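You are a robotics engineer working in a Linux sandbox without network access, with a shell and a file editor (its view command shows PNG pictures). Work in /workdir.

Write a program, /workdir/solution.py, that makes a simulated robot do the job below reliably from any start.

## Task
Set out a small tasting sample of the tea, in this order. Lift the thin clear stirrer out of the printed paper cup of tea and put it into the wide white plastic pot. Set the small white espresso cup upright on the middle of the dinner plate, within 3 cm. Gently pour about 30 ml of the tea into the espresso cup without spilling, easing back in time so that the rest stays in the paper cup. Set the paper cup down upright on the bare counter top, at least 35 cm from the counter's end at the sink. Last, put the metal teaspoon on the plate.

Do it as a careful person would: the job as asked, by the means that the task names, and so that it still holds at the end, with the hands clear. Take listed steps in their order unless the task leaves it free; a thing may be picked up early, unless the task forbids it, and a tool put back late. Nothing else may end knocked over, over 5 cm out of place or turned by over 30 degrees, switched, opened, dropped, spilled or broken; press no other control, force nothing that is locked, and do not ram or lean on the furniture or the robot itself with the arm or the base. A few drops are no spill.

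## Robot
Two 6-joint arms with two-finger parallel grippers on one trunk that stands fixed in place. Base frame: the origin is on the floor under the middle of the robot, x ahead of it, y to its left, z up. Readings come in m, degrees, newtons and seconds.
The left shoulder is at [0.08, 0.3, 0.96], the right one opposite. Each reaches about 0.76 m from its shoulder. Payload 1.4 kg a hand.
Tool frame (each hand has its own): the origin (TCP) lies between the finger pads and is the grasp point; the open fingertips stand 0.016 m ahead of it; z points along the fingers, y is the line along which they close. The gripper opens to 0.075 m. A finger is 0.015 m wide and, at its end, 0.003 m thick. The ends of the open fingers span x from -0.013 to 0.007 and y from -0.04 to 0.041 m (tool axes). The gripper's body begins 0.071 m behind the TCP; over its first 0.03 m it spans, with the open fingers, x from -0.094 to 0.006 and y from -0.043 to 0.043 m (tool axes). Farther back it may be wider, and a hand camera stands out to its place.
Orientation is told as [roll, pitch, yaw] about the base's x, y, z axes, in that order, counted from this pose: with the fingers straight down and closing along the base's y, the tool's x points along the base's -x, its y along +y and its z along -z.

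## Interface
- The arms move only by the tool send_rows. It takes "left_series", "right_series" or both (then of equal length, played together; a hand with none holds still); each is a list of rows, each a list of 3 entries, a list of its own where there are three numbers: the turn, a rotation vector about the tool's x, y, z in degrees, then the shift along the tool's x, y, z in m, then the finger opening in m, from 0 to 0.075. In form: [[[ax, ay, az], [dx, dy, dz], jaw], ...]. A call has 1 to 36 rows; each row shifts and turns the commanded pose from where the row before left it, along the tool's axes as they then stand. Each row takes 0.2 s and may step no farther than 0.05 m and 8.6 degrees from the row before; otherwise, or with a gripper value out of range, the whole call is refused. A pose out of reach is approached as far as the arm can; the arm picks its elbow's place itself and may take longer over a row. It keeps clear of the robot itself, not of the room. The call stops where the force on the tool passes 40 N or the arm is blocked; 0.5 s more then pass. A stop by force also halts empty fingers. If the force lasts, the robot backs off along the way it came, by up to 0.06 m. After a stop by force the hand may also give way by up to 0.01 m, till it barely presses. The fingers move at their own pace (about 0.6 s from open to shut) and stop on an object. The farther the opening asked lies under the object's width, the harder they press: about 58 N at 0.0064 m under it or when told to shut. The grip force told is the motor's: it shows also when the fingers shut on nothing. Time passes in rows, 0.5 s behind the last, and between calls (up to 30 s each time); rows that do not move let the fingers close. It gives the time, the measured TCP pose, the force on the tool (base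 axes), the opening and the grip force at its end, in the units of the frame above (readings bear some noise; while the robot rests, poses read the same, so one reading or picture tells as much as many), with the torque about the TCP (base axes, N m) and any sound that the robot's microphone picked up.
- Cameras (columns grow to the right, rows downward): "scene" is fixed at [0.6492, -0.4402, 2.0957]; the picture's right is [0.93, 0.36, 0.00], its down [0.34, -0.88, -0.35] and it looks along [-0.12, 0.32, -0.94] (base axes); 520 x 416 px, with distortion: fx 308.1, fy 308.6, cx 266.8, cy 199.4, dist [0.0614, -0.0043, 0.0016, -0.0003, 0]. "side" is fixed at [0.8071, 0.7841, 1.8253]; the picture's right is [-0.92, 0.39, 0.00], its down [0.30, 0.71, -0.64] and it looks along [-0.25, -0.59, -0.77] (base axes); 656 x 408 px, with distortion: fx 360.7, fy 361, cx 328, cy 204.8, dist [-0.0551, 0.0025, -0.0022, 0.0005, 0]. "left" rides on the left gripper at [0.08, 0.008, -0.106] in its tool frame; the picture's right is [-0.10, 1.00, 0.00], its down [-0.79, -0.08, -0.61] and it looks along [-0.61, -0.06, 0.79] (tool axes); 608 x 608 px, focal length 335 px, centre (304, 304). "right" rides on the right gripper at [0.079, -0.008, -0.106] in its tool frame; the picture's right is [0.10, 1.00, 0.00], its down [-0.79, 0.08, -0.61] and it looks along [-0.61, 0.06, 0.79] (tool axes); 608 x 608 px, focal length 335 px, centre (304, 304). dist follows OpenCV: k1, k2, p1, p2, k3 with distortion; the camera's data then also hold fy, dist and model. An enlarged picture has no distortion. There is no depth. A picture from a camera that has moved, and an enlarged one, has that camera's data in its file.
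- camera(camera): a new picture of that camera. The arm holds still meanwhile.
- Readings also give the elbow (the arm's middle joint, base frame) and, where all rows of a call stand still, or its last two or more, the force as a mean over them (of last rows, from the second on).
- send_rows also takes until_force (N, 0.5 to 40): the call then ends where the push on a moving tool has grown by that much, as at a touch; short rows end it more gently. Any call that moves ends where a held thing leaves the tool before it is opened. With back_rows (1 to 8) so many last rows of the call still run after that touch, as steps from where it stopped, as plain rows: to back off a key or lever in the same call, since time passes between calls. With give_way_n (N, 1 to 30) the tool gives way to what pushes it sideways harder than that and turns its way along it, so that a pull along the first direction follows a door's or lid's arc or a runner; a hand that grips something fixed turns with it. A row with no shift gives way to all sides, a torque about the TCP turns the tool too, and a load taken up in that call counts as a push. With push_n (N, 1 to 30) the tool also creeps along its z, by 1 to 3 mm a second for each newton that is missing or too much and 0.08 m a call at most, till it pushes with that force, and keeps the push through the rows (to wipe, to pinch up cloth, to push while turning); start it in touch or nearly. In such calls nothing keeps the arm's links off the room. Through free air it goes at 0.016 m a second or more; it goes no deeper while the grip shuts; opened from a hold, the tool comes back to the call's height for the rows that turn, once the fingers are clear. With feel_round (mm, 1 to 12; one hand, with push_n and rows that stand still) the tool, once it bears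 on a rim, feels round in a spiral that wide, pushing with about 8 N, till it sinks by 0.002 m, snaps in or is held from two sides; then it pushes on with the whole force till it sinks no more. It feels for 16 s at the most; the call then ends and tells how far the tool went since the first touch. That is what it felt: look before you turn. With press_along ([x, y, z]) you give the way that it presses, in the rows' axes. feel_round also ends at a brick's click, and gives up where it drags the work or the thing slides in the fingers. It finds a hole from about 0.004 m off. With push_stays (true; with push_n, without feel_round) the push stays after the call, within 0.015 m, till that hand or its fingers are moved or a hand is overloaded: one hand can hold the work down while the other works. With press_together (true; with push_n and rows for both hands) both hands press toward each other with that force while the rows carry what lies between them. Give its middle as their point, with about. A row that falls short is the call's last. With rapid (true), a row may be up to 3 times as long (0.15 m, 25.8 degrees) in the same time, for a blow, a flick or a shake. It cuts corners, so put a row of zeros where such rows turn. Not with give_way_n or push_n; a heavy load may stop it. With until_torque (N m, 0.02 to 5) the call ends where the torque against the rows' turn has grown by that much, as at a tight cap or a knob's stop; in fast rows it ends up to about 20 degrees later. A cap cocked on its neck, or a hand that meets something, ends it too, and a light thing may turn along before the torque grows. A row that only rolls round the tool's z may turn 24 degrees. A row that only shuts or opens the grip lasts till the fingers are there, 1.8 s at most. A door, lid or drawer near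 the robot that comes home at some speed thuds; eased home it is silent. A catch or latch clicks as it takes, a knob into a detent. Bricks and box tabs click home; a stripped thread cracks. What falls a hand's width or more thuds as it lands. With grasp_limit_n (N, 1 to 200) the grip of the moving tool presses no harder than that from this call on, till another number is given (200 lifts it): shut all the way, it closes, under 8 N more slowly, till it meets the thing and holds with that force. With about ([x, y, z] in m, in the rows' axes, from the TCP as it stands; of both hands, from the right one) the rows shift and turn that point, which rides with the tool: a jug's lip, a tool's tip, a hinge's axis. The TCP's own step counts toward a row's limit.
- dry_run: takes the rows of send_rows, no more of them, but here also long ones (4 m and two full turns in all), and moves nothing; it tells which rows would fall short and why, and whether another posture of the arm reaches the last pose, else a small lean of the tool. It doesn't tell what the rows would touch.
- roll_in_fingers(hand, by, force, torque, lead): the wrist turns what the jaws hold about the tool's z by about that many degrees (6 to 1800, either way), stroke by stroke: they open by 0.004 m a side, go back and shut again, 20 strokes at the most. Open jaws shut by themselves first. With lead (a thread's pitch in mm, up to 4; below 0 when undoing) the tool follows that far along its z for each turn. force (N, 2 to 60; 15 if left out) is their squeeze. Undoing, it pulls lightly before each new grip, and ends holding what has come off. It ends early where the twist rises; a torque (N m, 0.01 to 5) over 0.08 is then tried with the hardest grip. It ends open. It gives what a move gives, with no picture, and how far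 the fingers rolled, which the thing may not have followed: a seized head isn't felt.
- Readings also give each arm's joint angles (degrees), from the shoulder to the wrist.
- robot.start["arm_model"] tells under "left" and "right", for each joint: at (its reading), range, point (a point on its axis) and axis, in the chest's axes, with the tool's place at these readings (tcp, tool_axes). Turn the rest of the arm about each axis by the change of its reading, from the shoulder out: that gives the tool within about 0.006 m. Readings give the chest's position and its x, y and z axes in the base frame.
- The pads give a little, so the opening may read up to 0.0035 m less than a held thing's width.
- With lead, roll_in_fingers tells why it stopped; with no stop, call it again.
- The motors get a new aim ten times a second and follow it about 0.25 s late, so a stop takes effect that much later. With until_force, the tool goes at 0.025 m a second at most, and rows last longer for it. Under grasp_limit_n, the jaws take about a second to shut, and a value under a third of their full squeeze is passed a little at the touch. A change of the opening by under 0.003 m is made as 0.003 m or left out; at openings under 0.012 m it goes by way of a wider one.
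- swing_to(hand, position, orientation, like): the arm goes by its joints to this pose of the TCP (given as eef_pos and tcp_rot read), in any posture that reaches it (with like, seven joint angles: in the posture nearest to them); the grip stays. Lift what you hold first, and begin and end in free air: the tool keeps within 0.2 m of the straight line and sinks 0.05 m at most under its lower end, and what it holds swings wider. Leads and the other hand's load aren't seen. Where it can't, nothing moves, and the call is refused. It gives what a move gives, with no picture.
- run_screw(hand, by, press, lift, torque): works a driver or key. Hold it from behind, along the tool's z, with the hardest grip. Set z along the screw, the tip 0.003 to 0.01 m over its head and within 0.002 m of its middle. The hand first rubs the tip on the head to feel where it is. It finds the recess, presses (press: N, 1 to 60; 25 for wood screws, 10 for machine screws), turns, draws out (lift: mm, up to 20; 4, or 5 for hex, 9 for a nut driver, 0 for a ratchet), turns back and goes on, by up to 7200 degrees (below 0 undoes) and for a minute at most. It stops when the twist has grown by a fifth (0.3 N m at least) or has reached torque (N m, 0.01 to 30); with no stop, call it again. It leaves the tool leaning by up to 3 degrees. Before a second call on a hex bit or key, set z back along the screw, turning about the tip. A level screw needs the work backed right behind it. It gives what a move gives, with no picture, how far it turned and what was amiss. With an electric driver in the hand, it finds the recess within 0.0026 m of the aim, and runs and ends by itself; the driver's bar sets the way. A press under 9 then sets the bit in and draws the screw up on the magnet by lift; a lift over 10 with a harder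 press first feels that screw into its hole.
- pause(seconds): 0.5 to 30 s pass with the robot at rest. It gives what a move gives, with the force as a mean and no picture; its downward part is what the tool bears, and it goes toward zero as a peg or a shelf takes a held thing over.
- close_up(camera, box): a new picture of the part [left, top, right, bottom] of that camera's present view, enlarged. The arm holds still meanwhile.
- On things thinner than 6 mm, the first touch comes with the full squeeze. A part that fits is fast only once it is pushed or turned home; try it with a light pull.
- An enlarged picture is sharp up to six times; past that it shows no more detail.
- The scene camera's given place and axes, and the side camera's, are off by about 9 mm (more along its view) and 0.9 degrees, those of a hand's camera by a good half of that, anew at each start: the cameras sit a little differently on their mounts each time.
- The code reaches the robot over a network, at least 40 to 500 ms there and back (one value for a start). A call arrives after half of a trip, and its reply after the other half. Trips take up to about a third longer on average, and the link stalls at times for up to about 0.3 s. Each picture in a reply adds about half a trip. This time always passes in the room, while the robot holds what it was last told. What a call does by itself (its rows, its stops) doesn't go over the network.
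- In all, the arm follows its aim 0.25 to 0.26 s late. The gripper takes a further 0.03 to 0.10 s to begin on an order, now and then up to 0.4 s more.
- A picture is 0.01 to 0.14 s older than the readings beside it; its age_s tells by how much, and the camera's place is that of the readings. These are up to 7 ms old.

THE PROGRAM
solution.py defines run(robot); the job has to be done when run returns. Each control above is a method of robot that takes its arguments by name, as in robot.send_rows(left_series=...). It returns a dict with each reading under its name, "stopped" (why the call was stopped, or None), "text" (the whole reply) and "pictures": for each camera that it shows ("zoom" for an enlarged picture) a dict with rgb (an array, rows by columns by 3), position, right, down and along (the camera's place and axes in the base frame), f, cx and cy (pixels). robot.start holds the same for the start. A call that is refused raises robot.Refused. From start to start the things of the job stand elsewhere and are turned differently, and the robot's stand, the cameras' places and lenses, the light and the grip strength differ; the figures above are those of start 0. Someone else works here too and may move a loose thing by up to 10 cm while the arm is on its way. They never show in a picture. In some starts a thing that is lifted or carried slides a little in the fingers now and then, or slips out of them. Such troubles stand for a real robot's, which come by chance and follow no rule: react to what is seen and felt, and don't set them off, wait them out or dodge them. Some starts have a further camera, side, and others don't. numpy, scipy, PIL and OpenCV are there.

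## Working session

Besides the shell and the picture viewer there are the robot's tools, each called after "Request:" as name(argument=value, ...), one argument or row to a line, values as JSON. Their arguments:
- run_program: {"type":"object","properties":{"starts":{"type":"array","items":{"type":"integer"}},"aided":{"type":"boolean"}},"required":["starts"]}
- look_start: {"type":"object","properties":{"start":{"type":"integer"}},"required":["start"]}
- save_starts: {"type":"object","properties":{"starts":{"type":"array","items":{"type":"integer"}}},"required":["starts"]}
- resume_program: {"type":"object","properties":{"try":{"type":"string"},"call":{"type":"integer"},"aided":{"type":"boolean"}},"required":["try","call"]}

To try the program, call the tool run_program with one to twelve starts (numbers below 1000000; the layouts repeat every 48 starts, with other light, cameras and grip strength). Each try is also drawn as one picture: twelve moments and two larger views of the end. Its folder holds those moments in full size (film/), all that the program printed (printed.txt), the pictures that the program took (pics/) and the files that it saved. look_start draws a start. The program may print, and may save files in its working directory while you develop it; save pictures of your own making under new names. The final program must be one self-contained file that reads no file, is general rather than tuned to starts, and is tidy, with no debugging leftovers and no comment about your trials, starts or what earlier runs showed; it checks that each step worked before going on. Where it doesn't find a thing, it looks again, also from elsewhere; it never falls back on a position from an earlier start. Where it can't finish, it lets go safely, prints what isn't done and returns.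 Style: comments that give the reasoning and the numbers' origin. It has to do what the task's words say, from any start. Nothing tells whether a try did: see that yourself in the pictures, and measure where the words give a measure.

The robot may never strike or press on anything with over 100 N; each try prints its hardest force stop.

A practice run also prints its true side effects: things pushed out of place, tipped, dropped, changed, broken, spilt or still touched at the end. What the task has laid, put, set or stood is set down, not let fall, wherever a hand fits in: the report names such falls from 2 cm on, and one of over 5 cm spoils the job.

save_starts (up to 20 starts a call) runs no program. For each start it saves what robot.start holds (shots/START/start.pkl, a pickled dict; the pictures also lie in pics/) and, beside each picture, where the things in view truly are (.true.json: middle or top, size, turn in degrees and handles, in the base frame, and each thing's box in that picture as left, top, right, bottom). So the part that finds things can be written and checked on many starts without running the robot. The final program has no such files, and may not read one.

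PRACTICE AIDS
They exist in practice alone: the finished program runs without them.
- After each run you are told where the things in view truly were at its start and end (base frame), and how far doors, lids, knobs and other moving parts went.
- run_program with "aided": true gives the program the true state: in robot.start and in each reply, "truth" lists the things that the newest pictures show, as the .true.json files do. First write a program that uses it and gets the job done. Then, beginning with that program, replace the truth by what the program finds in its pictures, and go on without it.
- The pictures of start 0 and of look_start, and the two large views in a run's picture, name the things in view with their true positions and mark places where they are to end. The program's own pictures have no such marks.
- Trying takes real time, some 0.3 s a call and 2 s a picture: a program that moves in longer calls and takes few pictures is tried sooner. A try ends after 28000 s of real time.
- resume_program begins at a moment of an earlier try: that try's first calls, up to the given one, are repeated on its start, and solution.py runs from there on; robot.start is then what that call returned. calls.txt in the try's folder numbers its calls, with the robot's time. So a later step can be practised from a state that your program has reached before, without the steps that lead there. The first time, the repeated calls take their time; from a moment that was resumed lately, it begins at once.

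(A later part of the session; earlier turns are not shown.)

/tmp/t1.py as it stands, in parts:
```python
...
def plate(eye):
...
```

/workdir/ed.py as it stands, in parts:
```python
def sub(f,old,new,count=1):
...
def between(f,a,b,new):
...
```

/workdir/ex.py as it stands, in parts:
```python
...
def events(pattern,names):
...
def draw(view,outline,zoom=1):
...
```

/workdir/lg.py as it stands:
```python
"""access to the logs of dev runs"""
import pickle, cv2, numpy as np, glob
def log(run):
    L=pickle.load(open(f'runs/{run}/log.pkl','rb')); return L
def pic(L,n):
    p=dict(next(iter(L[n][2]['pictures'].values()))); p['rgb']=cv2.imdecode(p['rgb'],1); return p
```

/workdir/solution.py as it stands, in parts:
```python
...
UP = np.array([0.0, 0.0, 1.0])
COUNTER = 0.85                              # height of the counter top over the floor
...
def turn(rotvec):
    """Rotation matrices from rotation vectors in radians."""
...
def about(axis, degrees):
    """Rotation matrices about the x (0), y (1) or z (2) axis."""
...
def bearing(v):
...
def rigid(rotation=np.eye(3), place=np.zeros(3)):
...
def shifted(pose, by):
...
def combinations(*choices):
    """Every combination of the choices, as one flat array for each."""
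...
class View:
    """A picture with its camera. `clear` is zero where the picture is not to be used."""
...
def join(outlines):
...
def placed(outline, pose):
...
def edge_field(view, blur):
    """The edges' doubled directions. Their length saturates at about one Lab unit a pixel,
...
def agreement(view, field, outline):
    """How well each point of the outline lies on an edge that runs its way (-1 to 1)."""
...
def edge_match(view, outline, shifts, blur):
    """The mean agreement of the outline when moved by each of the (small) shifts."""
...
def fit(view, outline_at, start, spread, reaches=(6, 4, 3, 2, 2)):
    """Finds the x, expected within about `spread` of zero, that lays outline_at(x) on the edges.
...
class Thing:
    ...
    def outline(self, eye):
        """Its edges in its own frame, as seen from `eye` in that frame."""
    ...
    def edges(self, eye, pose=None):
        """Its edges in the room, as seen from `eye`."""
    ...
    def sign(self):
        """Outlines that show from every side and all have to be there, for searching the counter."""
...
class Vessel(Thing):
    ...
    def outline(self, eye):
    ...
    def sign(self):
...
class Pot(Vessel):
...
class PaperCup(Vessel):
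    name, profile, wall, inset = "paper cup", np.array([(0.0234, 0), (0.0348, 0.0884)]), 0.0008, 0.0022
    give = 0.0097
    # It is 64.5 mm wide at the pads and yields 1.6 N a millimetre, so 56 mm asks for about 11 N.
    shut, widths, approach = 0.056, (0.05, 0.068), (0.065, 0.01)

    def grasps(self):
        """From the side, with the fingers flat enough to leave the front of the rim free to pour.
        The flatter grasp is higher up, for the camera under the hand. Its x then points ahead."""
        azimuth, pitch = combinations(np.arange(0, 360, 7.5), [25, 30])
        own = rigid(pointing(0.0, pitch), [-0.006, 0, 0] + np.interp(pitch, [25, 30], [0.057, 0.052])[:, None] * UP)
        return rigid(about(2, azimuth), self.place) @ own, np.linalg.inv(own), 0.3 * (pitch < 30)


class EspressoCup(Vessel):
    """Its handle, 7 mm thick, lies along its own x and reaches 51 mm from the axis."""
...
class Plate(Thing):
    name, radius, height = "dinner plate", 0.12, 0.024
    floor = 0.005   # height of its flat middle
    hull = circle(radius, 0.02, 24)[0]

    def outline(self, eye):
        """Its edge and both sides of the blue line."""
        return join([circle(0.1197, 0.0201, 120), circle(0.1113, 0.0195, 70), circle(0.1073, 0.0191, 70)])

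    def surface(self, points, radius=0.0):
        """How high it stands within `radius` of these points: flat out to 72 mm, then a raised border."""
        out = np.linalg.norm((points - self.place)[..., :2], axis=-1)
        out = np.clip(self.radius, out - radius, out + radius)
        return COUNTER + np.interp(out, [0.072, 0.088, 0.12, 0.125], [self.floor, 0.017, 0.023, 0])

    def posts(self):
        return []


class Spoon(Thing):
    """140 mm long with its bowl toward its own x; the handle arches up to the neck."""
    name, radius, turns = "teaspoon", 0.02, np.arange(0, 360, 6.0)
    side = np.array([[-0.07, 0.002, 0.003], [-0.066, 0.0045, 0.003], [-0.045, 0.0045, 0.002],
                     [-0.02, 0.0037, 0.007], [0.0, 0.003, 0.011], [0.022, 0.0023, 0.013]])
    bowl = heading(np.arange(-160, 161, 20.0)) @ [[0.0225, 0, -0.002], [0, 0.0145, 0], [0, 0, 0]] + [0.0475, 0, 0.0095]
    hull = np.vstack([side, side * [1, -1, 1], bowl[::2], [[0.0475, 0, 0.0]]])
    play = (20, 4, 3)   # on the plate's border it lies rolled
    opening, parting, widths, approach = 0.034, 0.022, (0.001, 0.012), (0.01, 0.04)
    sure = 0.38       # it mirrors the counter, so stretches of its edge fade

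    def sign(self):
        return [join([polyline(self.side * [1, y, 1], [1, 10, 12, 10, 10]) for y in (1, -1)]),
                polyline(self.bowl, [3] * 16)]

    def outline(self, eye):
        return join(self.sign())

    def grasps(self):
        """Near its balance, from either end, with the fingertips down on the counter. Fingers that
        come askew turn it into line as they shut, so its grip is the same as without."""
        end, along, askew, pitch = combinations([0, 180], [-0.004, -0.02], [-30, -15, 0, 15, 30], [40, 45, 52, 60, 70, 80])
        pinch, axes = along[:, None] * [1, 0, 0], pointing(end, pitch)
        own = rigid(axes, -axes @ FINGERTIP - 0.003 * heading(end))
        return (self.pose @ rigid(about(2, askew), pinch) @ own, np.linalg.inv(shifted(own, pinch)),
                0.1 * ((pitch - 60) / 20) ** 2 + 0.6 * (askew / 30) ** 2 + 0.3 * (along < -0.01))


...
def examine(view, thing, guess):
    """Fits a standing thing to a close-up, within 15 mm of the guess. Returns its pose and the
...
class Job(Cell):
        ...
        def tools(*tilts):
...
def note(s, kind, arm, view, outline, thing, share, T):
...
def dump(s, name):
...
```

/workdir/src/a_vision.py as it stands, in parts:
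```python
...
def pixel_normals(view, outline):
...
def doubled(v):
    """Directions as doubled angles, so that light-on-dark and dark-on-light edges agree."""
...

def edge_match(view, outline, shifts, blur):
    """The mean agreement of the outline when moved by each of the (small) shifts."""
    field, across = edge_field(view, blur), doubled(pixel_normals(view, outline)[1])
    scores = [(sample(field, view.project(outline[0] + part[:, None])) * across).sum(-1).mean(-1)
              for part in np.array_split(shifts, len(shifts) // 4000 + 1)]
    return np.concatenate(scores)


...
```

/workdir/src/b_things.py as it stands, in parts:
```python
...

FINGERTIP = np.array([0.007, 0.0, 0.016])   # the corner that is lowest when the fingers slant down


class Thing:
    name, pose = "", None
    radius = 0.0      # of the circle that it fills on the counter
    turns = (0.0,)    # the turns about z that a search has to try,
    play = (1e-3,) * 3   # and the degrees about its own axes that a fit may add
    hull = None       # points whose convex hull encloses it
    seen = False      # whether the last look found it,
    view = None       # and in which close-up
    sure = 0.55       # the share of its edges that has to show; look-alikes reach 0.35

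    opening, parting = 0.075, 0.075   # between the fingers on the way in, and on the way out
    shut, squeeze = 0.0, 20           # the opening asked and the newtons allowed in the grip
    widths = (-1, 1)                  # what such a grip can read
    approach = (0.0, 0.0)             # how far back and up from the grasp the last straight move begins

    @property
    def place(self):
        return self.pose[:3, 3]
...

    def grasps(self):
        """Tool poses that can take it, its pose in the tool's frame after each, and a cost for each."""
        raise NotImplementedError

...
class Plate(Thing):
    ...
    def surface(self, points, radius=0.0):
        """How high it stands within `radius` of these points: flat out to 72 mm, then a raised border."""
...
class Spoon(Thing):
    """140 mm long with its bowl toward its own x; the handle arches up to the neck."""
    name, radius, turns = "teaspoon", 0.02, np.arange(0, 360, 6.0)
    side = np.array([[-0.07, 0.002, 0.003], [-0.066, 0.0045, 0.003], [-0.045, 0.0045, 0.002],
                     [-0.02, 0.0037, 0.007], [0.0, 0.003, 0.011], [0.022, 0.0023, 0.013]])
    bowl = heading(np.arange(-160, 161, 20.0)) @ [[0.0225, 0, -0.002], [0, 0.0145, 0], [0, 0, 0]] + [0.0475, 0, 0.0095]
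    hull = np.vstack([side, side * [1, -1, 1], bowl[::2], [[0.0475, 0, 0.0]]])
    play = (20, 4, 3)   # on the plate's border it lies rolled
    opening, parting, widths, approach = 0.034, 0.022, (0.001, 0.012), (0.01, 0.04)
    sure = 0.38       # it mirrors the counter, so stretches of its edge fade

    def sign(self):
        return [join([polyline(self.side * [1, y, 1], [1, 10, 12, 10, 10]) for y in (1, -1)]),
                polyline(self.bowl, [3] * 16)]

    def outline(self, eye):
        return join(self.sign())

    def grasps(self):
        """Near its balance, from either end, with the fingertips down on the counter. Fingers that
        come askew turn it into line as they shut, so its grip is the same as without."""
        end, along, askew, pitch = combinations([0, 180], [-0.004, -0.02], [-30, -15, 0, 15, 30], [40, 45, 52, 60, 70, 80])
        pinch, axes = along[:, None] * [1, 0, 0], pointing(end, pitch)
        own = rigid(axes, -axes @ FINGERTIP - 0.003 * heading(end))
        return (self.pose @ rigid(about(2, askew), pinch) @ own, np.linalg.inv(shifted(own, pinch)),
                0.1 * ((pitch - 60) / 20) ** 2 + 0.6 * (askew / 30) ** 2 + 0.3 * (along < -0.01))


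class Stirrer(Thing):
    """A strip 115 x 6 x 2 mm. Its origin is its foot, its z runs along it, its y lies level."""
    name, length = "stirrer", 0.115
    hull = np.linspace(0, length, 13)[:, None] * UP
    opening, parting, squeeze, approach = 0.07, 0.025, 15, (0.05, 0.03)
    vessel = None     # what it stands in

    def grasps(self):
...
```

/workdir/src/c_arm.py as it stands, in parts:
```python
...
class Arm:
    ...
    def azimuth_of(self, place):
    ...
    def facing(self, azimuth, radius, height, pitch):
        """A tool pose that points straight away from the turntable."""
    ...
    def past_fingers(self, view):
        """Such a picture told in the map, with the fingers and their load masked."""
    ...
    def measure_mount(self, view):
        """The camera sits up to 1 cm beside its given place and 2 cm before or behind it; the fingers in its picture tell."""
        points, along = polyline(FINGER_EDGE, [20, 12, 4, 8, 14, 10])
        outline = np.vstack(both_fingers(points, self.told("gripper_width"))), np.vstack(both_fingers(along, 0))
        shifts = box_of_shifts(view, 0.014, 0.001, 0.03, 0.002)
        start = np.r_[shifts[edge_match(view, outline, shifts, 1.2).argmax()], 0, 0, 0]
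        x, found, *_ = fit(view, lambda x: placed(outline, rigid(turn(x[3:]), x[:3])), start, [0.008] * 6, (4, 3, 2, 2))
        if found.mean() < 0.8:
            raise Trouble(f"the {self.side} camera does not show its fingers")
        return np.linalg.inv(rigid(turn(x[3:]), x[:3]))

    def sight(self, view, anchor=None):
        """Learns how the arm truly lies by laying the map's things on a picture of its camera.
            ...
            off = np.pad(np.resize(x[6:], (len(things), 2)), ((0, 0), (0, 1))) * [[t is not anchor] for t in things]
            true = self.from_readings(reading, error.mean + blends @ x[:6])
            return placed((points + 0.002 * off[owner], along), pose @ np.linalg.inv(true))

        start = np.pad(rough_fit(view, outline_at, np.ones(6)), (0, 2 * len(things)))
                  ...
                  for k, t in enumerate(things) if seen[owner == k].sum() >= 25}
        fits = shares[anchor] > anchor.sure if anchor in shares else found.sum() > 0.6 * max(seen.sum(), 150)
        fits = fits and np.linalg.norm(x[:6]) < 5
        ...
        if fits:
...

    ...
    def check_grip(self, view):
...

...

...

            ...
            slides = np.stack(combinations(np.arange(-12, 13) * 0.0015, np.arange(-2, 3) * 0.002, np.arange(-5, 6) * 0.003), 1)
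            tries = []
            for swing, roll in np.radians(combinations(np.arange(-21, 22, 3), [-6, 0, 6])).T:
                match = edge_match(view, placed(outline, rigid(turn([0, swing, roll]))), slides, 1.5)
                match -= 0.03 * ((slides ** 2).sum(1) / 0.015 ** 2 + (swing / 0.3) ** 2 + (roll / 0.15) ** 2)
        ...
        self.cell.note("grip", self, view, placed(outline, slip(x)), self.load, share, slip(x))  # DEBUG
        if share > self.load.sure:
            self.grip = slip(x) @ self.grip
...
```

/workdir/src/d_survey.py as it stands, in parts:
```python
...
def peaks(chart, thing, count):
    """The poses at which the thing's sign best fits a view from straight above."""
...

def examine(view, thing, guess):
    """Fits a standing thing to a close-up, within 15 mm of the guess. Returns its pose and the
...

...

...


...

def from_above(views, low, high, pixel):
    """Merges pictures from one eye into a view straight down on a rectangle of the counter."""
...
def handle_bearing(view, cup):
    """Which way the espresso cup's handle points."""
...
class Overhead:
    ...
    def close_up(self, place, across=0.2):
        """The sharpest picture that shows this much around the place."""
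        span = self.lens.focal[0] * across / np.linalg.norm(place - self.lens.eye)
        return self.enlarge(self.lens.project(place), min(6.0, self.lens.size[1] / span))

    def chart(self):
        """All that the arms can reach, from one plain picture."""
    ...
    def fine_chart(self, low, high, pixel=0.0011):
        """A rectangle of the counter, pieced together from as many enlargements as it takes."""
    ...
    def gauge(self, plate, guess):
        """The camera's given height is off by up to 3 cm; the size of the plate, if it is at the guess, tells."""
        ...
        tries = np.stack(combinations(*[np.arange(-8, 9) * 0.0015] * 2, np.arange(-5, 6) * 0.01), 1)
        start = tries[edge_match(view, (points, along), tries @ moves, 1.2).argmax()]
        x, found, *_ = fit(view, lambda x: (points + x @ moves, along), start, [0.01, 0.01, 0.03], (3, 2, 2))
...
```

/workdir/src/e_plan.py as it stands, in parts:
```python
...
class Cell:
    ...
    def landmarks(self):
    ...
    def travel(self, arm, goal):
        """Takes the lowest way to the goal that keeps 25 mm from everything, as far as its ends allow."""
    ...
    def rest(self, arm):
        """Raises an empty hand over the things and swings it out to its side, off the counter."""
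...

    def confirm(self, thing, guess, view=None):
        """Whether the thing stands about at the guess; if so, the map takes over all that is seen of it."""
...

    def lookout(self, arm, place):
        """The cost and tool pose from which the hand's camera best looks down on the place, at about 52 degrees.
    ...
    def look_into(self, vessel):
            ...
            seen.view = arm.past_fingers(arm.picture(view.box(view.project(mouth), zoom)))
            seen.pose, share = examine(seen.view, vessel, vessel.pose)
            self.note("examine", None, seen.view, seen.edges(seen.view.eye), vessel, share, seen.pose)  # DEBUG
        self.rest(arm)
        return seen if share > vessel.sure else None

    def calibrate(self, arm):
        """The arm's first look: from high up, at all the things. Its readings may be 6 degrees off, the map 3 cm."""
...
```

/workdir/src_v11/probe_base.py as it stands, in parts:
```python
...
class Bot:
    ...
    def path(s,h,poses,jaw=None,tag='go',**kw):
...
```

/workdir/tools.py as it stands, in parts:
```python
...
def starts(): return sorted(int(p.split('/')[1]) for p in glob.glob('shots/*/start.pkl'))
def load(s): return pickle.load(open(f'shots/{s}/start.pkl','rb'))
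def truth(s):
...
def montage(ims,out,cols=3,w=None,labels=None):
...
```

View /workdir/pics/m.jpg

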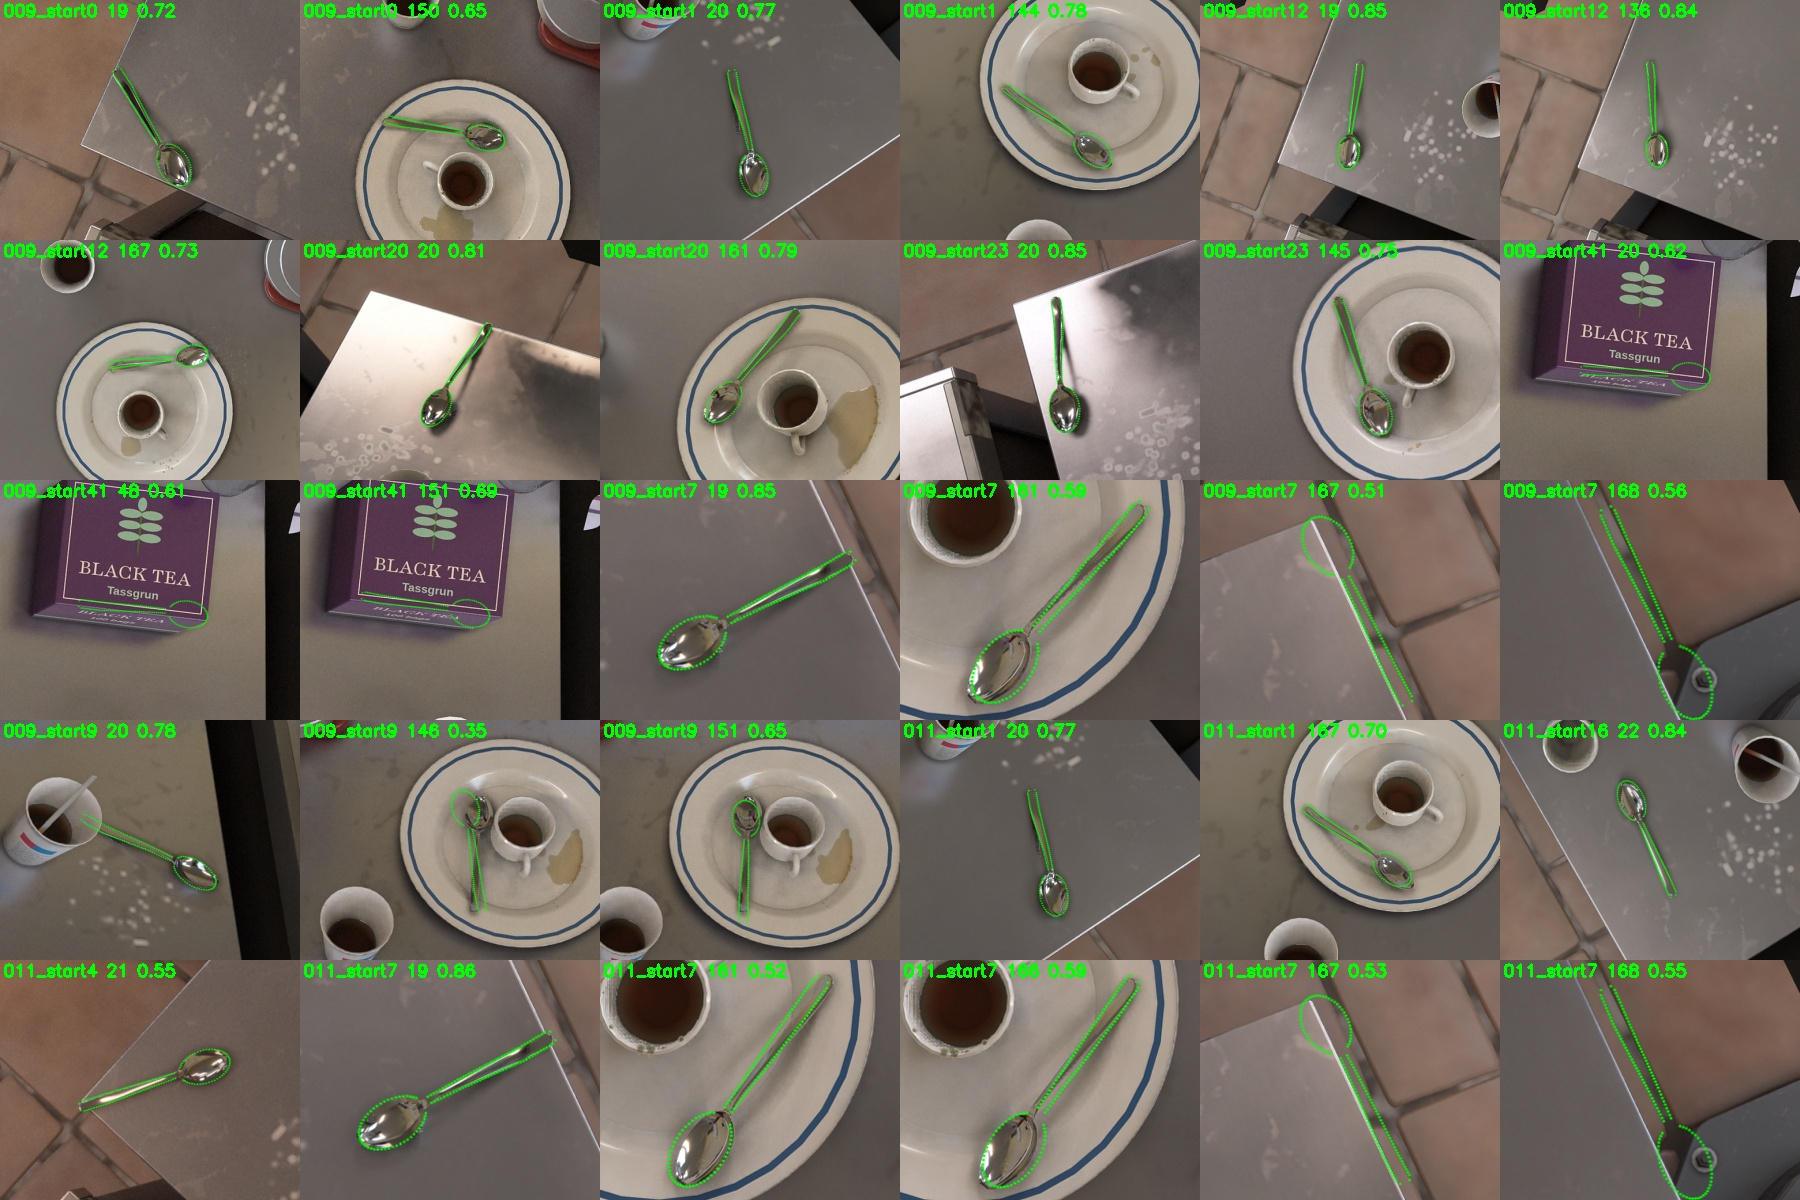

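```bash
cd /workdir && cat > t2.py <<'EOF'
from ex import *
import tools,copy,pickle,os
def capped(v,place,mm=.0006):
    k=np.linalg.norm(place-v.eye)/v.focal[0]/mm
    if k>=1: return v
    rgb=cv2.resize(v.rgb,None,fx=k,fy=k,interpolation=cv2.INTER_AREA)
    return S.View(dict(rgb=rgb,position=v.eye,right=v.axes[0],down=v.axes[1],along=v.axes[2],f=v.focal[0]*k,cx=(v.centre[0]+.5)*k,cy=(v.centre[1]+.5)*k))
if not os.path.exists('spoons.pkl'):
    E=[];last=None
    for run,n,name,share,pose,v in list(events('009_*',['teaspoon']))+list(events('011_*',['teaspoon'])):
        if last is not None and np.linalg.norm(last-pose[:3,3])<.004: continue
        last=pose[:3,3]; E.append((run,n,pose,capped(v,pose[:3,3])))
    pickle.dump(E,open('spoons.pkl','wb'))
E=pickle.load(open('spoons.pkl','rb'))
sp=S.Spoon(); ims=[];lab=[]
from solution import *
print=S._print
for run,n,pose,v in E:
    # rolled candidates in the coarse search, scored part by part
    shifts=np.stack(combinations(*[np.arange(-15,16)*.001]*2,[0]),1); tries=[]
    for ang,roll in zip(*combinations(np.arange(-6.,7,2),[-30,-15,0,15,30] if pose[2,3]>.852 else [0])):
        t=pose@rigid(about(2,ang)@about(0,roll))
        m=[np.maximum(edge_match(v,placed(p,t),shifts,1.0),0) for p in sp.sign()]
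        sc=np.sqrt(m[0]*m[1]); k=sc.argmax(); tries.append((sc[k],m[0][k],m[1][k],roll,shifted(t,shifts[k])))
    b=max(tries,key=lambda t:t[0]); p=b[-1]
    own=sp.outline(UP)
    x,found,*_=fit(v,lambda x:placed(own,rigid(p[:3,:3]@turn(np.radians(x[2:])),p[:3,3]+[x[0],x[1],0])),np.zeros(5),[.003,.003,8,3,3],(3,2,2))
    q=rigid(p[:3,:3]@turn(np.radians(x[2:])),p[:3,3]+[x[0],x[1],0]); f=edge_field(v,1.0)
    ag=[agreement(v,f,placed(pp,q)).mean() for pp in sp.sign()]
    false=(run,n) in [('009_start41',20),('009_start41',48),('009_start41',151),('009_start7',167),('009_start7',168),('011_start7',167),('011_start7',168)]
    print('FALSE' if false else '     ',run,n,np.round(b[:4],2),'fit',np.round(ag,2),found.mean().round(2),x[2:].round())
    ims.append(draw(v,placed(own,q))); lab.append(f'{run} {n} {b[0]:.2f}')
tools.montage(ims,'pics/m.jpg',6,300,lab)
EOF
python t2.py
```

```text
      009_start0 19 [0.6  0.63 0.56 0.  ] fit [0.64 0.55] 0.73 [ 2. -0.  0.]
      009_start0 150 [0.67 0.63 0.7  0.  ] fit [0.62 0.74] 0.67 [-3. -0. -0.]
      009_start1 20 [0.58 0.68 0.5  0.  ] fit [0.73 0.51] 0.68 [-4.  1. -1.]
      009_start1 144 [  0.67   0.76   0.59 -15.  ] fit [0.77 0.57] 0.82 [-3. -0. -0.]
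      009_start12 19 [0.62 0.68 0.56 0.  ] fit [0.7  0.51] 0.86 [-1.  0. -0.]
      009_start12 136 [0.58 0.61 0.55 0.  ] fit [0.58 0.54] 0.61 [ 4. -0.  1.]
      009_start12 167 [ 0.62  0.51  0.76 15.  ] fit [0.55 0.73] 0.74 [4. 0. 1.]
      009_start20 20 [0.78 0.85 0.72 0.  ] fit [0.83 0.71] 0.78 [-1. -0. -0.]
      009_start20 161 [  0.57   0.53   0.61 -30.  ] fit [0.55 0.55] 0.55 [-0.  0.  1.]
      009_start23 20 [0.8  0.86 0.75 0.  ] fit [0.87 0.74] 0.87 [-2.  1. -0.]
      009_start23 145 [  0.67   0.68   0.65 -30.  ] fit [0.75 0.65] 0.67 [-2. -0.  0.]
FALSE 009_start41 20 [0.44 0.48 0.4  0.  ] fit [0.46 0.38] 0.45 [ 0. -0.  0.]
FALSE 009_start41 48 [0.43 0.7  0.27 0.  ] fit [0.73 0.26] 0.56 [1. 0. 0.]
FALSE 009_start41 151 [0.47 0.59 0.38 0.  ] fit [0.57 0.37] 0.54 [ 1.  0. -0.]
      009_start7 19 [0.61 0.68 0.54 0.  ] fit [0.71 0.57] 0.87 [ 1. -0. -1.]
      009_start7 161 [ 0.71  0.76  0.67 30.  ] fit [0.76 0.66] 0.88 [ 3.  0. -0.]
FALSE 009_start7 167 [0.41 0.63 0.27 0.  ] fit [0.65 0.28] 0.55 [ 2.  0. -1.]
FALSE 009_start7 168 [0.42 0.66 0.27 0.  ] fit [0.65 0.25] 0.53 [ 0. -0.  1.]
      009_start9 20 [0.54 0.65 0.45 0.  ] fit [0.67 0.42] 0.77 [-3. -1. -0.]
      009_start9 146 [ 0.38  0.38  0.37 15.  ] fit [0.39 0.39] 0.49 [ 0. -0. -0.]
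      009_start9 151 [  0.59   0.62   0.56 -30.  ] fit [0.61 0.56] 0.69 [-0.  0. -0.]
      011_start1 20 [0.58 0.68 0.5  0.  ] fit [0.74 0.51] 0.67 [-3.  1. -1.]
      011_start1 167 [  0.65   0.77   0.56 -15.  ] fit [0.81 0.54] 0.85 [-5. -0. -0.]
      011_start16 22 [0.65 0.81 0.52 0.  ] fit [0.81 0.52] 0.84 [-3.  0. -0.]
      011_start4 21 [0.59 0.67 0.52 0.  ] fit [0.64 0.45] 0.5 [ 0.  1. -1.]
      011_start7 19 [0.61 0.68 0.54 0.  ] fit [0.71 0.58] 0.86 [ 1. -0. -1.]
      011_start7 161 [ 0.72  0.74  0.69 30.  ] fit [0.74 0.65] 0.87 [ 2.  0. -0.]
      011_start7 166 [ 0.72  0.75  0.68 30.  ] fit [0.73 0.66] 0.86 [ 2.  0. -0.]
FALSE 011_start7 167 [0.41 0.63 0.26 0.  ] fit [0.65 0.28] 0.58 [ 2.  0. -1.]
FALSE 011_start7 168 [0.42 0.66 0.26 0.  ] fit [0.65 0.26] 0.53 [-1. -0.  0.]
```

```bash
cd /workdir && cat > t.py <<'EOF'
from ex import *
import tools,copy,pickle,os
from solution import *
print=S._print
def capped(v,place,mm=.0006):
    k=np.linalg.norm(place-v.eye)/v.focal[0]/mm
    if k>=1: return v
    rgb=cv2.resize(v.rgb,None,fx=k,fy=k,interpolation=cv2.INTER_AREA)
    return S.View(dict(rgb=rgb,position=v.eye,right=v.axes[0],down=v.axes[1],along=v.axes[2],f=v.focal[0]*k,cx=(v.centre[0]+.5)*k,cy=(v.centre[1]+.5)*k))
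T={t.name:t for t in (Pot(),PaperCup(),EspressoCup(),Plate())}
if not os.path.exists('vessels.pkl'):
    E=[];seen=set()
    for run,n,name,share,pose,v in list(events('009_*',list(T)))+list(events('011_*',list(T))):
        key=(run,name,tuple((pose[:2,3]*50).round()))
        if key in seen: continue
        seen.add(key); E.append((run,n,name,share,pose,capped(v,pose[:3,3])))
    pickle.dump(E,open('vessels.pkl','wb'))
E=pickle.load(open('vessels.pkl','rb'))
R={}
for run,n,name,share,pose,v in E:
    for nm,t in T.items():
        if nm!=name and 'plate' in nm+name: continue
        g=pose
        if nm!=name:  # rim on rim
            top=pose[:3,3]+T[name].height*UP; ray=(top-v.eye)/(top-v.eye)[2]; g=shifted(pose,(ray*(t.height-T[name].height))*[1,1,0])
        p,s=examine(v,t,g); a=agreement(v,edge_field(v,1.0),t.edges(v.eye,p)).mean()
        R.setdefault((nm,nm==name),[]).append((s,a))
        if nm==name and (s<.62 or a<.5): print(run,n,name,share,round(s,2),round(a,2))
for k,v in R.items(): print(k,len(v),'found',np.percentile(np.array(v)[:,0],[0,10,50,90,100]).round(2),'agree',np.percentile(np.array(v)[:,1],[0,10,50,90,100]).round(2))
for s in tools.starts():
    if s<48:
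        t=tools.truth(s); p=lambda n:np.array(t[n].get('centre',t[n].get('top')))
        if 'teaspoon' in t: R.setdefault('sp',[]).append([*(p('teaspoon')-p('paper cup'))[:2]+[.24,.2],p('dinner plate')[0]-p('paper cup')[0]+.24])
print(np.percentile(R['sp'],[0,10,50,90,100],axis=0).round(3))
EOF
python t.py
```

```text
009_start1 12 paper cup 0.32 0.36 0.38
009_start20 12 paper cup 0.23 0.23 0.28
009_start20 59 espresso cup 0.14 0.17 0.12
009_start23 12 paper cup 0.32 0.33 0.31
009_start41 12 paper cup 0.43 0.42 0.41
009_start41 119 paper cup 0.88 0.62 0.93
009_start9 12 paper cup 0.35 0.33 0.31
011_start1 12 paper cup 0.31 0.35 0.38
011_start16 12 paper cup 0.36 0.36 0.4
('dinner plate', True) 13 found [0.99 0.99 1.   1.   1.  ] agree [0.98 0.98 0.98 0.99 0.99]
('plastic pot', True) 13 found [0.66 0.67 0.92 0.95 0.97] agree [0.83 0.84 0.89 0.96 0.96]
('paper cup', False) 39 found [0.15 0.3  0.36 0.45 0.56] agree [0.09 0.31 0.38 0.48 0.76]
('espresso cup', False) 44 found [0.21 0.36 0.46 0.97 0.99] agree [0.28 0.38 0.59 0.91 0.97]
('plastic pot', False) 57 found [0.1  0.17 0.27 0.34 0.37] agree [0.07 0.2  0.27 0.31 0.38]
('paper cup', True) 31 found [0.23 0.35 0.82 0.96 0.99] agree [0.28 0.38 0.84 0.93 0.95]
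('espresso cup', True) 26 found [0.17 0.73 0.94 0.98 0.99] agree [0.12 0.81 0.91 0.96 0.97]
[[0.031 0.035 0.265]
 [0.053 0.059 0.331]
 [0.105 0.104 0.379]
 [0.22  0.184 0.424]
 [0.257 0.221 0.461]]
```

```bash
cd /workdir && cat > t.py <<'EOF'
from ed import *
between('d_survey.py','def examine(view','def from_above','')
sub('b_things.py','''    turns = (0.0,)    # the turns about z that a search has to try,
    play = (1e-3,) * 3   # and the degrees about its own axes that a fit may add
''','''    turns = (0.0,)    # the turns about z that a search has to try
''')
sub('b_things.py','''    play = (20, 4, 3)   # on the plate's border it lies rolled
''','')
sub('b_things.py','''    sure = 0.55       # the share of its edges that has to show; look-alikes reach 0.35
''','''    likely, sure = 0.55, 0.7   # the likeness that will do, and that ends a search; look-alikes mostly stay under 0.45
''')
sub('b_things.py','''    sure = 0.38       # it mirrors the counter, so stretches of its edge fade
''','''    likely, sure = 0.38, 0.5   # it mirrors the counter, so stretches of its edge fade
''')
sub('b_things.py','''FINGERTIP = np.array([0.007, 0.0, 0.016])   # the corner that is lowest when the fingers slant down
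''','''FINGERTIP = np.array([0.007, 0.0, 0.016])   # the corner that is lowest when the fingers slant down
NEARBY = np.stack(combinations(*[np.arange(-15, 16) * 0.001] * 2, [0]), 1)   # the shifts that a close look tries
''')
sub('b_things.py','''    def grasps(self):
        """Tool poses that can take it''','''    def examine(self, view, guess):
        """Its likeness near the guess in a close-up, which is the share of its edges found, and its pose there."""
        near = shifted(guess, NEARBY[edge_match(view, self.edges(view.eye, guess), NEARBY, 1.0).argmax()])
        points, along = self.edges(view.eye, near)
        x, found, *_ = fit(view, lambda x: (points + [*x, 0], along), [0, 0], [0.005, 0.005], (3, 2, 2))
        return found.mean(), shifted(near, [*x, 0])

    def grasps(self):
        """Tool poses that can take it''')
sub('b_things.py','''        return join(self.sign())

''','''        return join(self.sign())

    def examine(self, view, guess):
        """Straight edges abound, so handle and bowl are judged apart and both have to agree.
        On the plate's border it lies rolled."""
        parts, tries = self.sign(), []
        for angle, roll in zip(*combinations(np.arange(-8, 9, 2), [0, -16, 16, -32, 32][:1 + 4 * (guess[2, 3] > COUNTER)])):
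            turned = guess @ rigid(about(2, angle) @ about(0, roll))
            match = np.prod([np.maximum(edge_match(view, placed(part, turned), NEARBY, 1.0), 0) for part in parts], 0)
            tries.append((np.sqrt(match.max()), shifted(turned, NEARBY[match.argmax()])))
        likeness, near = max(tries, key=lambda t: t[0])

        def pose_at(x):
            return rigid(about(2, x[2]) @ near[:3, :3], near[:3, 3] + [x[0], x[1], 0])

        pose = pose_at(fit(view, lambda x: placed(join(parts), pose_at(x)), np.zeros(3), [0.003, 0.003, 2], (3, 2, 2)).x)
        return likeness, rigid(about(2, bearing(pose[:3, 0])), pose[:3, 3])

''')
sub('c_arm.py','anchor.sure','anchor.likely')
sub('c_arm.py','self.load.sure','self.load.likely',2)
sub('d_survey.py','''        """The sharpest picture that shows this much around the place."""
        span = self.lens.focal[0] * across / np.linalg.norm(place - self.lens.eye)
''','''        """The sharpest picture that shows this much around the place, down to the shapes' own 0.6 mm a pixel."""
        span = self.lens.focal[0] * max(across, 0.0006 * self.lens.size[1]) / np.linalg.norm(place - self.lens.eye)
''')
between('e_plan.py','    def confirm(self','    def lookout(self','''    def may_stand(self, thing, place):
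        """Whether a place is on the plate or the counter's free front, and not taken by another vessel."""
        if thing is self.plate or not self.plate.seen:
            return True
        distance = {t: np.linalg.norm((place - t.place)[:2]) / t.radius for t in self.landmarks() if t is not thing}
        on_counter = 0.01 < place[0] - self.front < (0.37 if thing is self.spoon else 0.6) and place[1] > self.end + 0.01
        return (distance.pop(self.plate) < 1 or on_counter) and min(distance.values(), default=1) >= 1

    def confirm(self, thing, guesses, view=None):
        """Whether the thing stands at one of the guesses; if so, the map takes over all that is seen of it."""
        best = thing.likely, None, None
        for guess in guesses:
            if thing is self.plate and self.overhead.correction is None:
                self.overhead.gauge(thing, guess)
            if thing is not self.plate and self.plate.seen:
                guess = rigid(guess[:3, :3], [*guess[:2, 3], self.plate.surface(guess[:3, 3])])
            picture = view or self.overhead.close_up(guess[:3, 3] + 0.03 * UP, 2 * thing.radius + 0.06)
            look = *thing.examine(picture, guess), picture
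            self.note("examine", None, picture, thing.edges(picture.eye, look[1]), thing, *look[:2])  # DEBUG
            best = max(best, look, key=lambda b: b[0])
            if best[0] > thing.sure:
                break
        if best[1] is None:
            return False
        _, thing.pose, thing.view = best
        if thing is self.espresso:
            thing.pose = rigid(about(2, handle_bearing(thing.view, thing)), thing.place)
        return True

    def search(self, thing, thorough):
        """Looks for the thing all over the counter: in a plain picture, in enlargements, then through the hands."""
        def found_in(chart, view=None):
            guesses = [(score, pose) for score, pose in peaks(chart, thing, 15) if self.may_stand(thing, pose[:3, 3])]
            for score, guess in guesses[:4]: self.note("peak", None, chart, None, thing, score, guess)  # DEBUG
            return self.confirm(thing, [pose for score, pose in guesses[:4] if score > 0.25], view)

        if thing is not self.spoon and found_in(self.overhead.chart()):   # the spoon is too thin for that chart
            return True
        if thing is self.plate or not self.plate.seen:
            return found_in(self.overhead.fine_chart((0.25, -0.8), (0.95, 0.6), 0.002))
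        low, high = (self.front - 0.05, self.end - 0.05), (self.plate.place[0] + 0.15, self.end + 0.55)
        farther = (low[0], high[1] - 0.15), (high[0], high[1] + 0.35)
        if any(found_in(self.overhead.fine_chart(*part)) for part in ((low, high), farther)):
            return True
        for arm, side in [(arm, side) for arm in self.arms for side in (0.6, 0.15) if thorough]:
            self.calibrate(arm)
            self.travel(arm, arm.facing(arm.azimuth_of(np.array([0.55, -side * arm.sign, 0])), 0.33, COUNTER + 0.27, 62))
            view = arm.picture()
            arm.sight(view)
            view = arm.past_fingers(view)
            self.rest(arm)
            if found_in(from_above([view], low, farther[1], 0.0011), view):
                return True
        return False

    def locate(self, things, thorough=True):
        """Brings the map up to date on these things: first where they were, and failing that anywhere."""
        for thing in things:
            thing.seen = thing.pose is not None and self.confirm(thing, [thing.pose])
        for thing in things:
            thing.seen = thing.seen or self.search(thing, thorough)

''')
sub('e_plan.py','''            seen.pose, share = examine(seen.view, vessel, vessel.pose)''','''            share, seen.pose = vessel.examine(seen.view, vessel.pose)''')
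sub('e_plan.py','vessel.sure','vessel.likely')
EOF
python t.py; python build.py; grep -n "\.sure\|examine(" src/[a-f]*.py | grep -v DEBUG; cat > t2.py <<'EOF'
import pickle,numpy as np,time
import solution as S
from solution import *
print=S._print
sp=Spoon()
for run,n,pose,v in pickle.load(open('spoons.pkl','rb')):
    t0=time.time(); s,p=sp.examine(v,pose); print(run,n,round(s,2),((p-pose)[:3,3]*1000).round(1),round(time.time()-t0,2))
EOF
python t2.py; cat replay.py | head -40
```

```text
1879 lines
src/b_things.py:42:    def examine(self, view, guess):
src/b_things.py:203:    def examine(self, view, guess):
src/e_plan.py:198:            look = *thing.examine(picture, guess), picture
src/e_plan.py:201:            if best[0] > thing.sure:
src/e_plan.py:276:            share, seen.pose = vessel.examine(seen.view, vessel.pose)
009_start0 19 0.6 [-0.1 -0.   0. ] 1.4
009_start0 150 0.67 [ 0.9 -4.   0. ] 4.87
009_start1 20 0.58 [ 0.4 -0.6  0. ] 0.96
009_start1 144 0.66 [-6.8  2.1  0. ] 4.57
009_start12 19 0.62 [ 0.3 -2.4  0. ] 0.86
009_start12 136 0.58 [-2.5 -0.6  0. ] 0.92
009_start12 167 0.63 [-1.1 -1.1  0. ] 4.34
009_start20 20 0.78 [-1.9  0.3  0. ] 0.87
009_start20 161 0.57 [-0.7 -4.3  0. ] 4.66
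009_start23 20 0.8 [ 0.  -0.4  0. ] 0.88
009_start23 145 0.65 [1.9 3.1 0. ] 4.31
009_start41 20 0.44 [-2.9 -5.   0. ] 0.69
009_start41 48 0.43 [ 0.7 -0.4  0. ] 0.73
009_start41 151 0.47 [-4.   3.4  0. ] 0.86
009_start7 19 0.61 [-1.6  0.1  0. ] 0.36
009_start7 161 0.71 [-3.   4.4  0. ] 1.64
009_start7 167 0.41 [ 2.9 -0.3  0. ] 0.38
009_start7 168 0.42 [ 0.2 -2.9  0. ] 0.35
009_start9 20 0.54 [-0.2 -0.   0. ] 0.83
009_start9 146 0.44 [ 12.8 -15.5   0. ] 4.26
009_start9 151 0.59 [0.1 1.7 0. ] 4.21
011_start1 20 0.58 [ 0.4 -0.6  0. ] 0.84
011_start1 167 0.67 [-6.4  1.   0. ] 3.96
011_start16 22 0.65 [-0.1  0.   0. ] 0.62
011_start4 21 0.59 [-0.5  0.3  0. ] 0.56
011_start7 19 0.61 [-1.7  0.1  0. ] 0.26
011_start7 161 0.71 [-2.7  4.9  0. ] 1.58
011_start7 166 0.71 [-1.2  0.3  0. ] 1.22
011_start7 167 0.41 [ 2.8 -4.4  0. ] 0.29
011_start7 168 0.42 [ 0.3 -2.6  0. ] 0.26
"""replays a dev run's log through the present source; writes the state files into the run's folder"""
import sys,os,pickle,cv2,numpy as np,tools,lg
import solution as S
run=sys.argv[1]; stop=int(sys.argv[2]) if len(sys.argv)>2 else 10**9
L=lg.log(run); start=int(run.split('start')[1])
class Stop(BaseException): pass
class R:
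    class Refused(Exception): pass
    def __init__(s): s.start=tools.load(start); s.n=0
    def __getattr__(s,name):
        def f(**kw):
            if s.n>=min(stop,len(L)): raise Stop
            e=L[s.n]; assert e[0]==name,(s.n,e[0],name); s.n+=1
            r=dict(e[2])
            if name=='send_rows': r={**e[3],**r}
            if 'pictures' in r: r['pictures']={k:{**p,'rgb':cv2.imdecode(p['rgb'],1)} for k,p in r['pictures'].items()}
            return r
        return f
rb=R(); job=S.Job(rb); os.makedirs(f'/workdir/rp/{run}',exist_ok=True); os.chdir(f'/workdir/rp/{run}')
try: job.work()
except Stop: S.dump(job,'state_%03d.pkl'%rb.n)
except S.Trouble as t: print(t)
open('trace.txt','w').write('\n'.join(S.LINES)+'\n')
```

```bash
cd /workdir && cat > t.py <<'EOF'
from ed import *
sub('a_vision.py','''def edge_match(view, outline, shifts, blur):
    """The mean agreement of the outline when moved by each of the (small) shifts."""
    field, across = edge_field(view, blur), doubled(pixel_normals(view, outline)[1])
''','''def edge_match(view, field, outline, shifts):
    """The mean agreement of the outline when moved by each of the (small) shifts."""
    across = doubled(pixel_normals(view, outline)[1])
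''')
sub('b_things.py','''        near = shifted(guess, NEARBY[edge_match(view, self.edges(view.eye, guess), NEARBY, 1.0).argmax()])
''','''        match = edge_match(view, edge_field(view, 1.0), self.edges(view.eye, guess), NEARBY)
        near = shifted(guess, NEARBY[match.argmax()])
''')
sub('b_things.py','''        parts, tries = self.sign(), []
        for angle, roll in zip(*combinations(np.arange(-8, 9, 2), [0, -16, 16, -32, 32][:1 + 4 * (guess[2, 3] > COUNTER)])):
''','''        parts, field, tries = self.sign(), edge_field(view, 1.0), []
        rolls = [0, -16, 16, -32, 32] if guess[2, 3] > COUNTER else [0]
        for angle, roll in zip(*combinations(np.arange(-8, 9, 2), rolls)):
''')
sub('b_things.py','edge_match(view, placed(part, turned), NEARBY, 1.0)','edge_match(view, field, placed(part, turned), NEARBY)')
sub('c_arm.py','edge_match(view, outline, shifts, 1.2)','edge_match(view, edge_field(view, 1.2), outline, shifts)')
sub('c_arm.py','''            tries = []
''','''            field, tries = edge_field(view, 1.5), []
''')
sub('c_arm.py','edge_match(view, placed(outline, rigid(turn([0, swing, roll]))), slides, 1.5)','edge_match(view, field, placed(outline, rigid(turn([0, swing, roll]))), slides)')
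sub('d_survey.py','edge_match(view, (points, along), tries @ moves, 1.2)','edge_match(view, edge_field(view, 1.2), (points, along), tries @ moves)')
sub('e_plan.py','''    def confirm(self, thing, guesses, view=None):
        """Whether the thing stands at one of the guesses; if so, the map takes over all that is seen of it."""
        best = thing.likely, None, None
''','''    def confirm(self, thing, guesses, least, view=None):
        """Whether the thing shows that much likeness at one of the guesses; if so, the map takes over the best."""
        best = least, None, None
''')
sub('e_plan.py','''            return self.confirm(thing, [pose for score, pose in guesses[:4] if score > 0.25], view)
''','''            guesses = [pose for score, pose in guesses[:4] if score > 0.25] + [thing.pose] * (thing.pose is not None)
            return self.confirm(thing, guesses, thing.likely, view)
''')
sub('e_plan.py','self.confirm(thing, [thing.pose])','self.confirm(thing, [thing.pose], thing.sure)')
EOF
python t.py; python build.py; grep -n "edge_match" src/[a-f]*.py | cut -c1-170; python t2.py | head -4; python dry.py 1 | tail -5; python ts.py 011_start1 | cut -c1-200
```

```text
1882 lines
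src/a_vision.py:211:def edge_match(view, field, outline, shifts):
src/b_things.py:44:        match = edge_match(view, edge_field(view, 1.0), self.edges(view.eye, guess), NEARBY)
src/b_things.py:211:            match = np.prod([np.maximum(edge_match(view, field, placed(part, turned), NEARBY), 0) for part in parts], 0)
src/c_arm.py:295:        start = np.r_[shifts[edge_match(view, edge_field(view, 1.2), outline, shifts).argmax()], 0, 0, 0]
src/c_arm.py:369:                match = edge_match(view, field, placed(outline, rigid(turn([0, swing, roll]))), slides)
src/d_survey.py:183:        start = tries[edge_match(view, edge_field(view, 1.2), (points, along), tries @ moves).argmax()]
009_start0 19 0.6 [-0.1 -0.   0. ] 0.13
009_start0 150 0.67 [ 0.9 -4.   0. ] 0.54
009_start1 20 0.58 [ 0.4 -0.6  0. ] 0.16
009_start1 144 0.66 [-6.8  2.1  0. ] 0.64
     36 pour [ 70.    57.62  65.75 285.   -60.     0.35  37.03 619.68   0.01]
     43 lookout [  1.09   0.52  -0.11   1.21  49.57 -98.16]
     45 pour [ 70.    62.14  65.75 285.   -60.     0.35  37.03 619.68   0.01]
     52 lookout [  1.09   0.52  -0.11   1.21  49.57 -98.16]
     plan teaspoon right 0.52 az -28.0 pitch 45.0
r -       23 sight dinner plate ok {dinner: 0.59, plastic: 0.84, paper: 0.87} z 1.5 change [-22.3  -1.5   0. ] [-1.5  1.1  2.4] off [-22.  -1.   0.] | old [ 1.  3. -0.] 0.8 0.6s
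r -       25 sight paper cup ok {paper: 0.79, plastic: 0.9} z 1.1 change [-0.5  1.1 -1.9] [0.1 0.3 0.2] off [-22.   0.  -2.] | old [-1.  3.  1.] 0.8 0.2s
r -       27 sight paper cup ok {paper: 0.75, plastic: 0.91} z 0.5 change [ 0.2 -0.2 -0.6] [-0.1  0.1 -0. ] off [-22.   0.  -3.] | old [ 1. -0. -0.] 0.3 0.2s
r -       29 sight paper cup ok {paper: 0.8} z 1.2 change [-1.1  1.9  0.3] [-0.1  0.2  0. ] off [-23.   2.  -2.] | old [0. 0. 0.] 0.3 0.2s
r stirr   35 sight plastic pot ok {plastic: 0.78, dinner: 0.98} z 0.7 change [-0.3  0.3 -1.1] [-0.1  0.2  0. ] off [-20.   2.  -3.] | old [-0.  1.  0.] 0.5 0.2s
r -       51 sight espresso cup ok {espresso: 0.88, dinner: 0.91} z 2.0 change [ 2.5 -1.   0.5] [-0.6 -0.7  0.2] off [-19.   2.   0.] | old [-0.  1.  0.] 0.3 0.2s
r -       53 sight espresso cup ok {espresso: 0.82, dinner: 0.88} z 0.8 change [-0.   0.7  0.1] [-0.2 -0.1 -0.1] off [-19.   2.   0.] | old [-0.  0. -1.] 0.6 0.1s
r -       56 sight espresso cup ok {espresso: 0.84, dinner: 0.79} z 0.6 change [ 0.4  0.3 -0.8] [-0.  0.  0.] off [-19.   3.  -1.] | old [ 0.  0. -0.] 0.0 0.2s
r espre   62 sight dinner plate ok {dinner: 0.97} z 1.0 change [-0.7 -2.3 -0.5] [-0.2  0.2 -0.1] off [-21.  -1.  -1.] | old [ 0. -0.  0.] 0.1 0.3s
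r espre   64 sight dinner plate ok {dinner: 0.97} z 0.2 change [-0.3 -0.2 -0.3] [-0.   0.1 -0. ] off [-22.  -1.  -2.] | old [ 0.  0. -0.] 0.1 0.1s
r -       80 sight dinner plate ok {dinner: 0.99, plastic: 0.91, paper: 0.97, espresso: 0.69} z 1.2 change [-0.1  1.8 -0.5] [ 0.4 -0.1 -0.1] off [-21.   3.  -1.] | old [-0.  0. -0.] 0.1 0.2s
r -       84 sight paper cup ok {paper: 0.85, dinner: 0.99, plastic: 0.94} z 1.2 change [-1.6 -1.3  1.6] [ 0.1 -0.1 -0. ] off [-25.   1.  -2.] | old [-0. -0.  0.] 0.1 0.2s
r -       86 sight paper cup ok {paper: 0.82, dinner: 0.75, plastic: 0.84} z 0.3 change [0.4 0.2 0.1] [0. 0. 0.] off [-24.   1.  -2.] | old [ 0. -0.  0.] 0.2 0.2s
r -       88 sight paper cup ok {paper: 0.76, dinner: 0.7} z 0.6 change [ 0.4  1.3 -0.2] [-0.   0.   0.1] off [-24.   3.  -2.] | old [ 0.  0. -0.] 0.3 0.3s
r paper   94 sight dinner plate ok {dinner: 0.86, espresso: 0.81} z 1.5 change [ 2.2 -1.8 -1.8] [-0.2 -0.  -0.2] off [-19.   0.  -3.] | old [ 1.  0. -0.] 0.3 0.2s
r paper   96 sight dinner plate ok {dinner: 0.94, espresso: 0.9} z 0.8 change [-0.6  1.5 -0.6] [-0.   0.2  0.1] off [-20.   2.  -1.] | old [ 0.  0. -0.] 0.6 0.2s
l -       105 sight dinner plate ok {dinner: 0.99, espresso: 0.85} z 0.8 change [-3.8 -2.8  0.7] [ 0.8 -1.  -1.4] off [-23.   1.   7.] | old [-5. -1. -4.] 1.5 0.5s
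r paper   109 sight dinner plate ok {dinner: 0.84, espresso: 0.75} z 0.6 change [ 1.5 -1.1  0.4] [-0.  -0.1 -0.1] off [-19.   1.  -3.] | old [-2. -1.  3.] 1.3 0.2s
r paper   111 sight dinner plate ok {dinner: 0.88, espresso: 0.87} z 0.7 change [-0.9  1.2 -0.3] [-0.   0.1  0.1] off [-19.   2.  -1.] | old [-0.  0. -0.] 1.0 0.2s
l -       120 sight dinner plate ok {dinner: 0.98, plastic: 0.33, espresso: 0.83} z 0.6 change [-1.5 -0.7  0.1] [-0.2 -0.2  0.1] off [-23.   0.   8.] | old [ -7. -14.  -3.] 5.5 0.2s
r -       140 sight teaspoon ok {teaspoon: 0.57, dinner: 0.89, plastic: 0.82} z 0.8 change [-0.9 -0.7  1.4] [ 0.1 -0.1 -0.1] off [-24.   3.  -1.] | old [-2. -1.  2.] 0.3 0.4s
r -       142 sight teaspoon ok {teaspoon: 0.56, dinner: 0.8, plastic: 0.78} z 1.0 change [-1.5  0.6 -0.1] [ 0.1 -0.1  0.1] off [-26.   4.  -1.] | old [-2.  1.  3.] 0.4 0.3s
r teasp   151 sight dinner plate ok {dinner: 0.95, paper: 0.76, espresso: 0.81} z 1.8 change [ 3.1 -1.7  0.2] [-0.5 -0.4 -0.1] off [-20.  -1.  -2.] | old [0. 1. 0.] 0.6 0.2s
r teasp   153 sight dinner plate ok {dinner: 0.77, espresso: 0.76} z 0.4 change [0.5 0.1 0.2] [0. 0. 0.] off [-19.  -2.  -2.] | old [1. 0. 0.] 0.6 0.2s
011_start1 [-0.018  0.006  0.002 -0.046 -0.759 -0.117 -0.21   0.947  0.287  0.302  0.169 -3.966  0.22   0.198  0.161 -0.616 -0.807 -1.387]
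```

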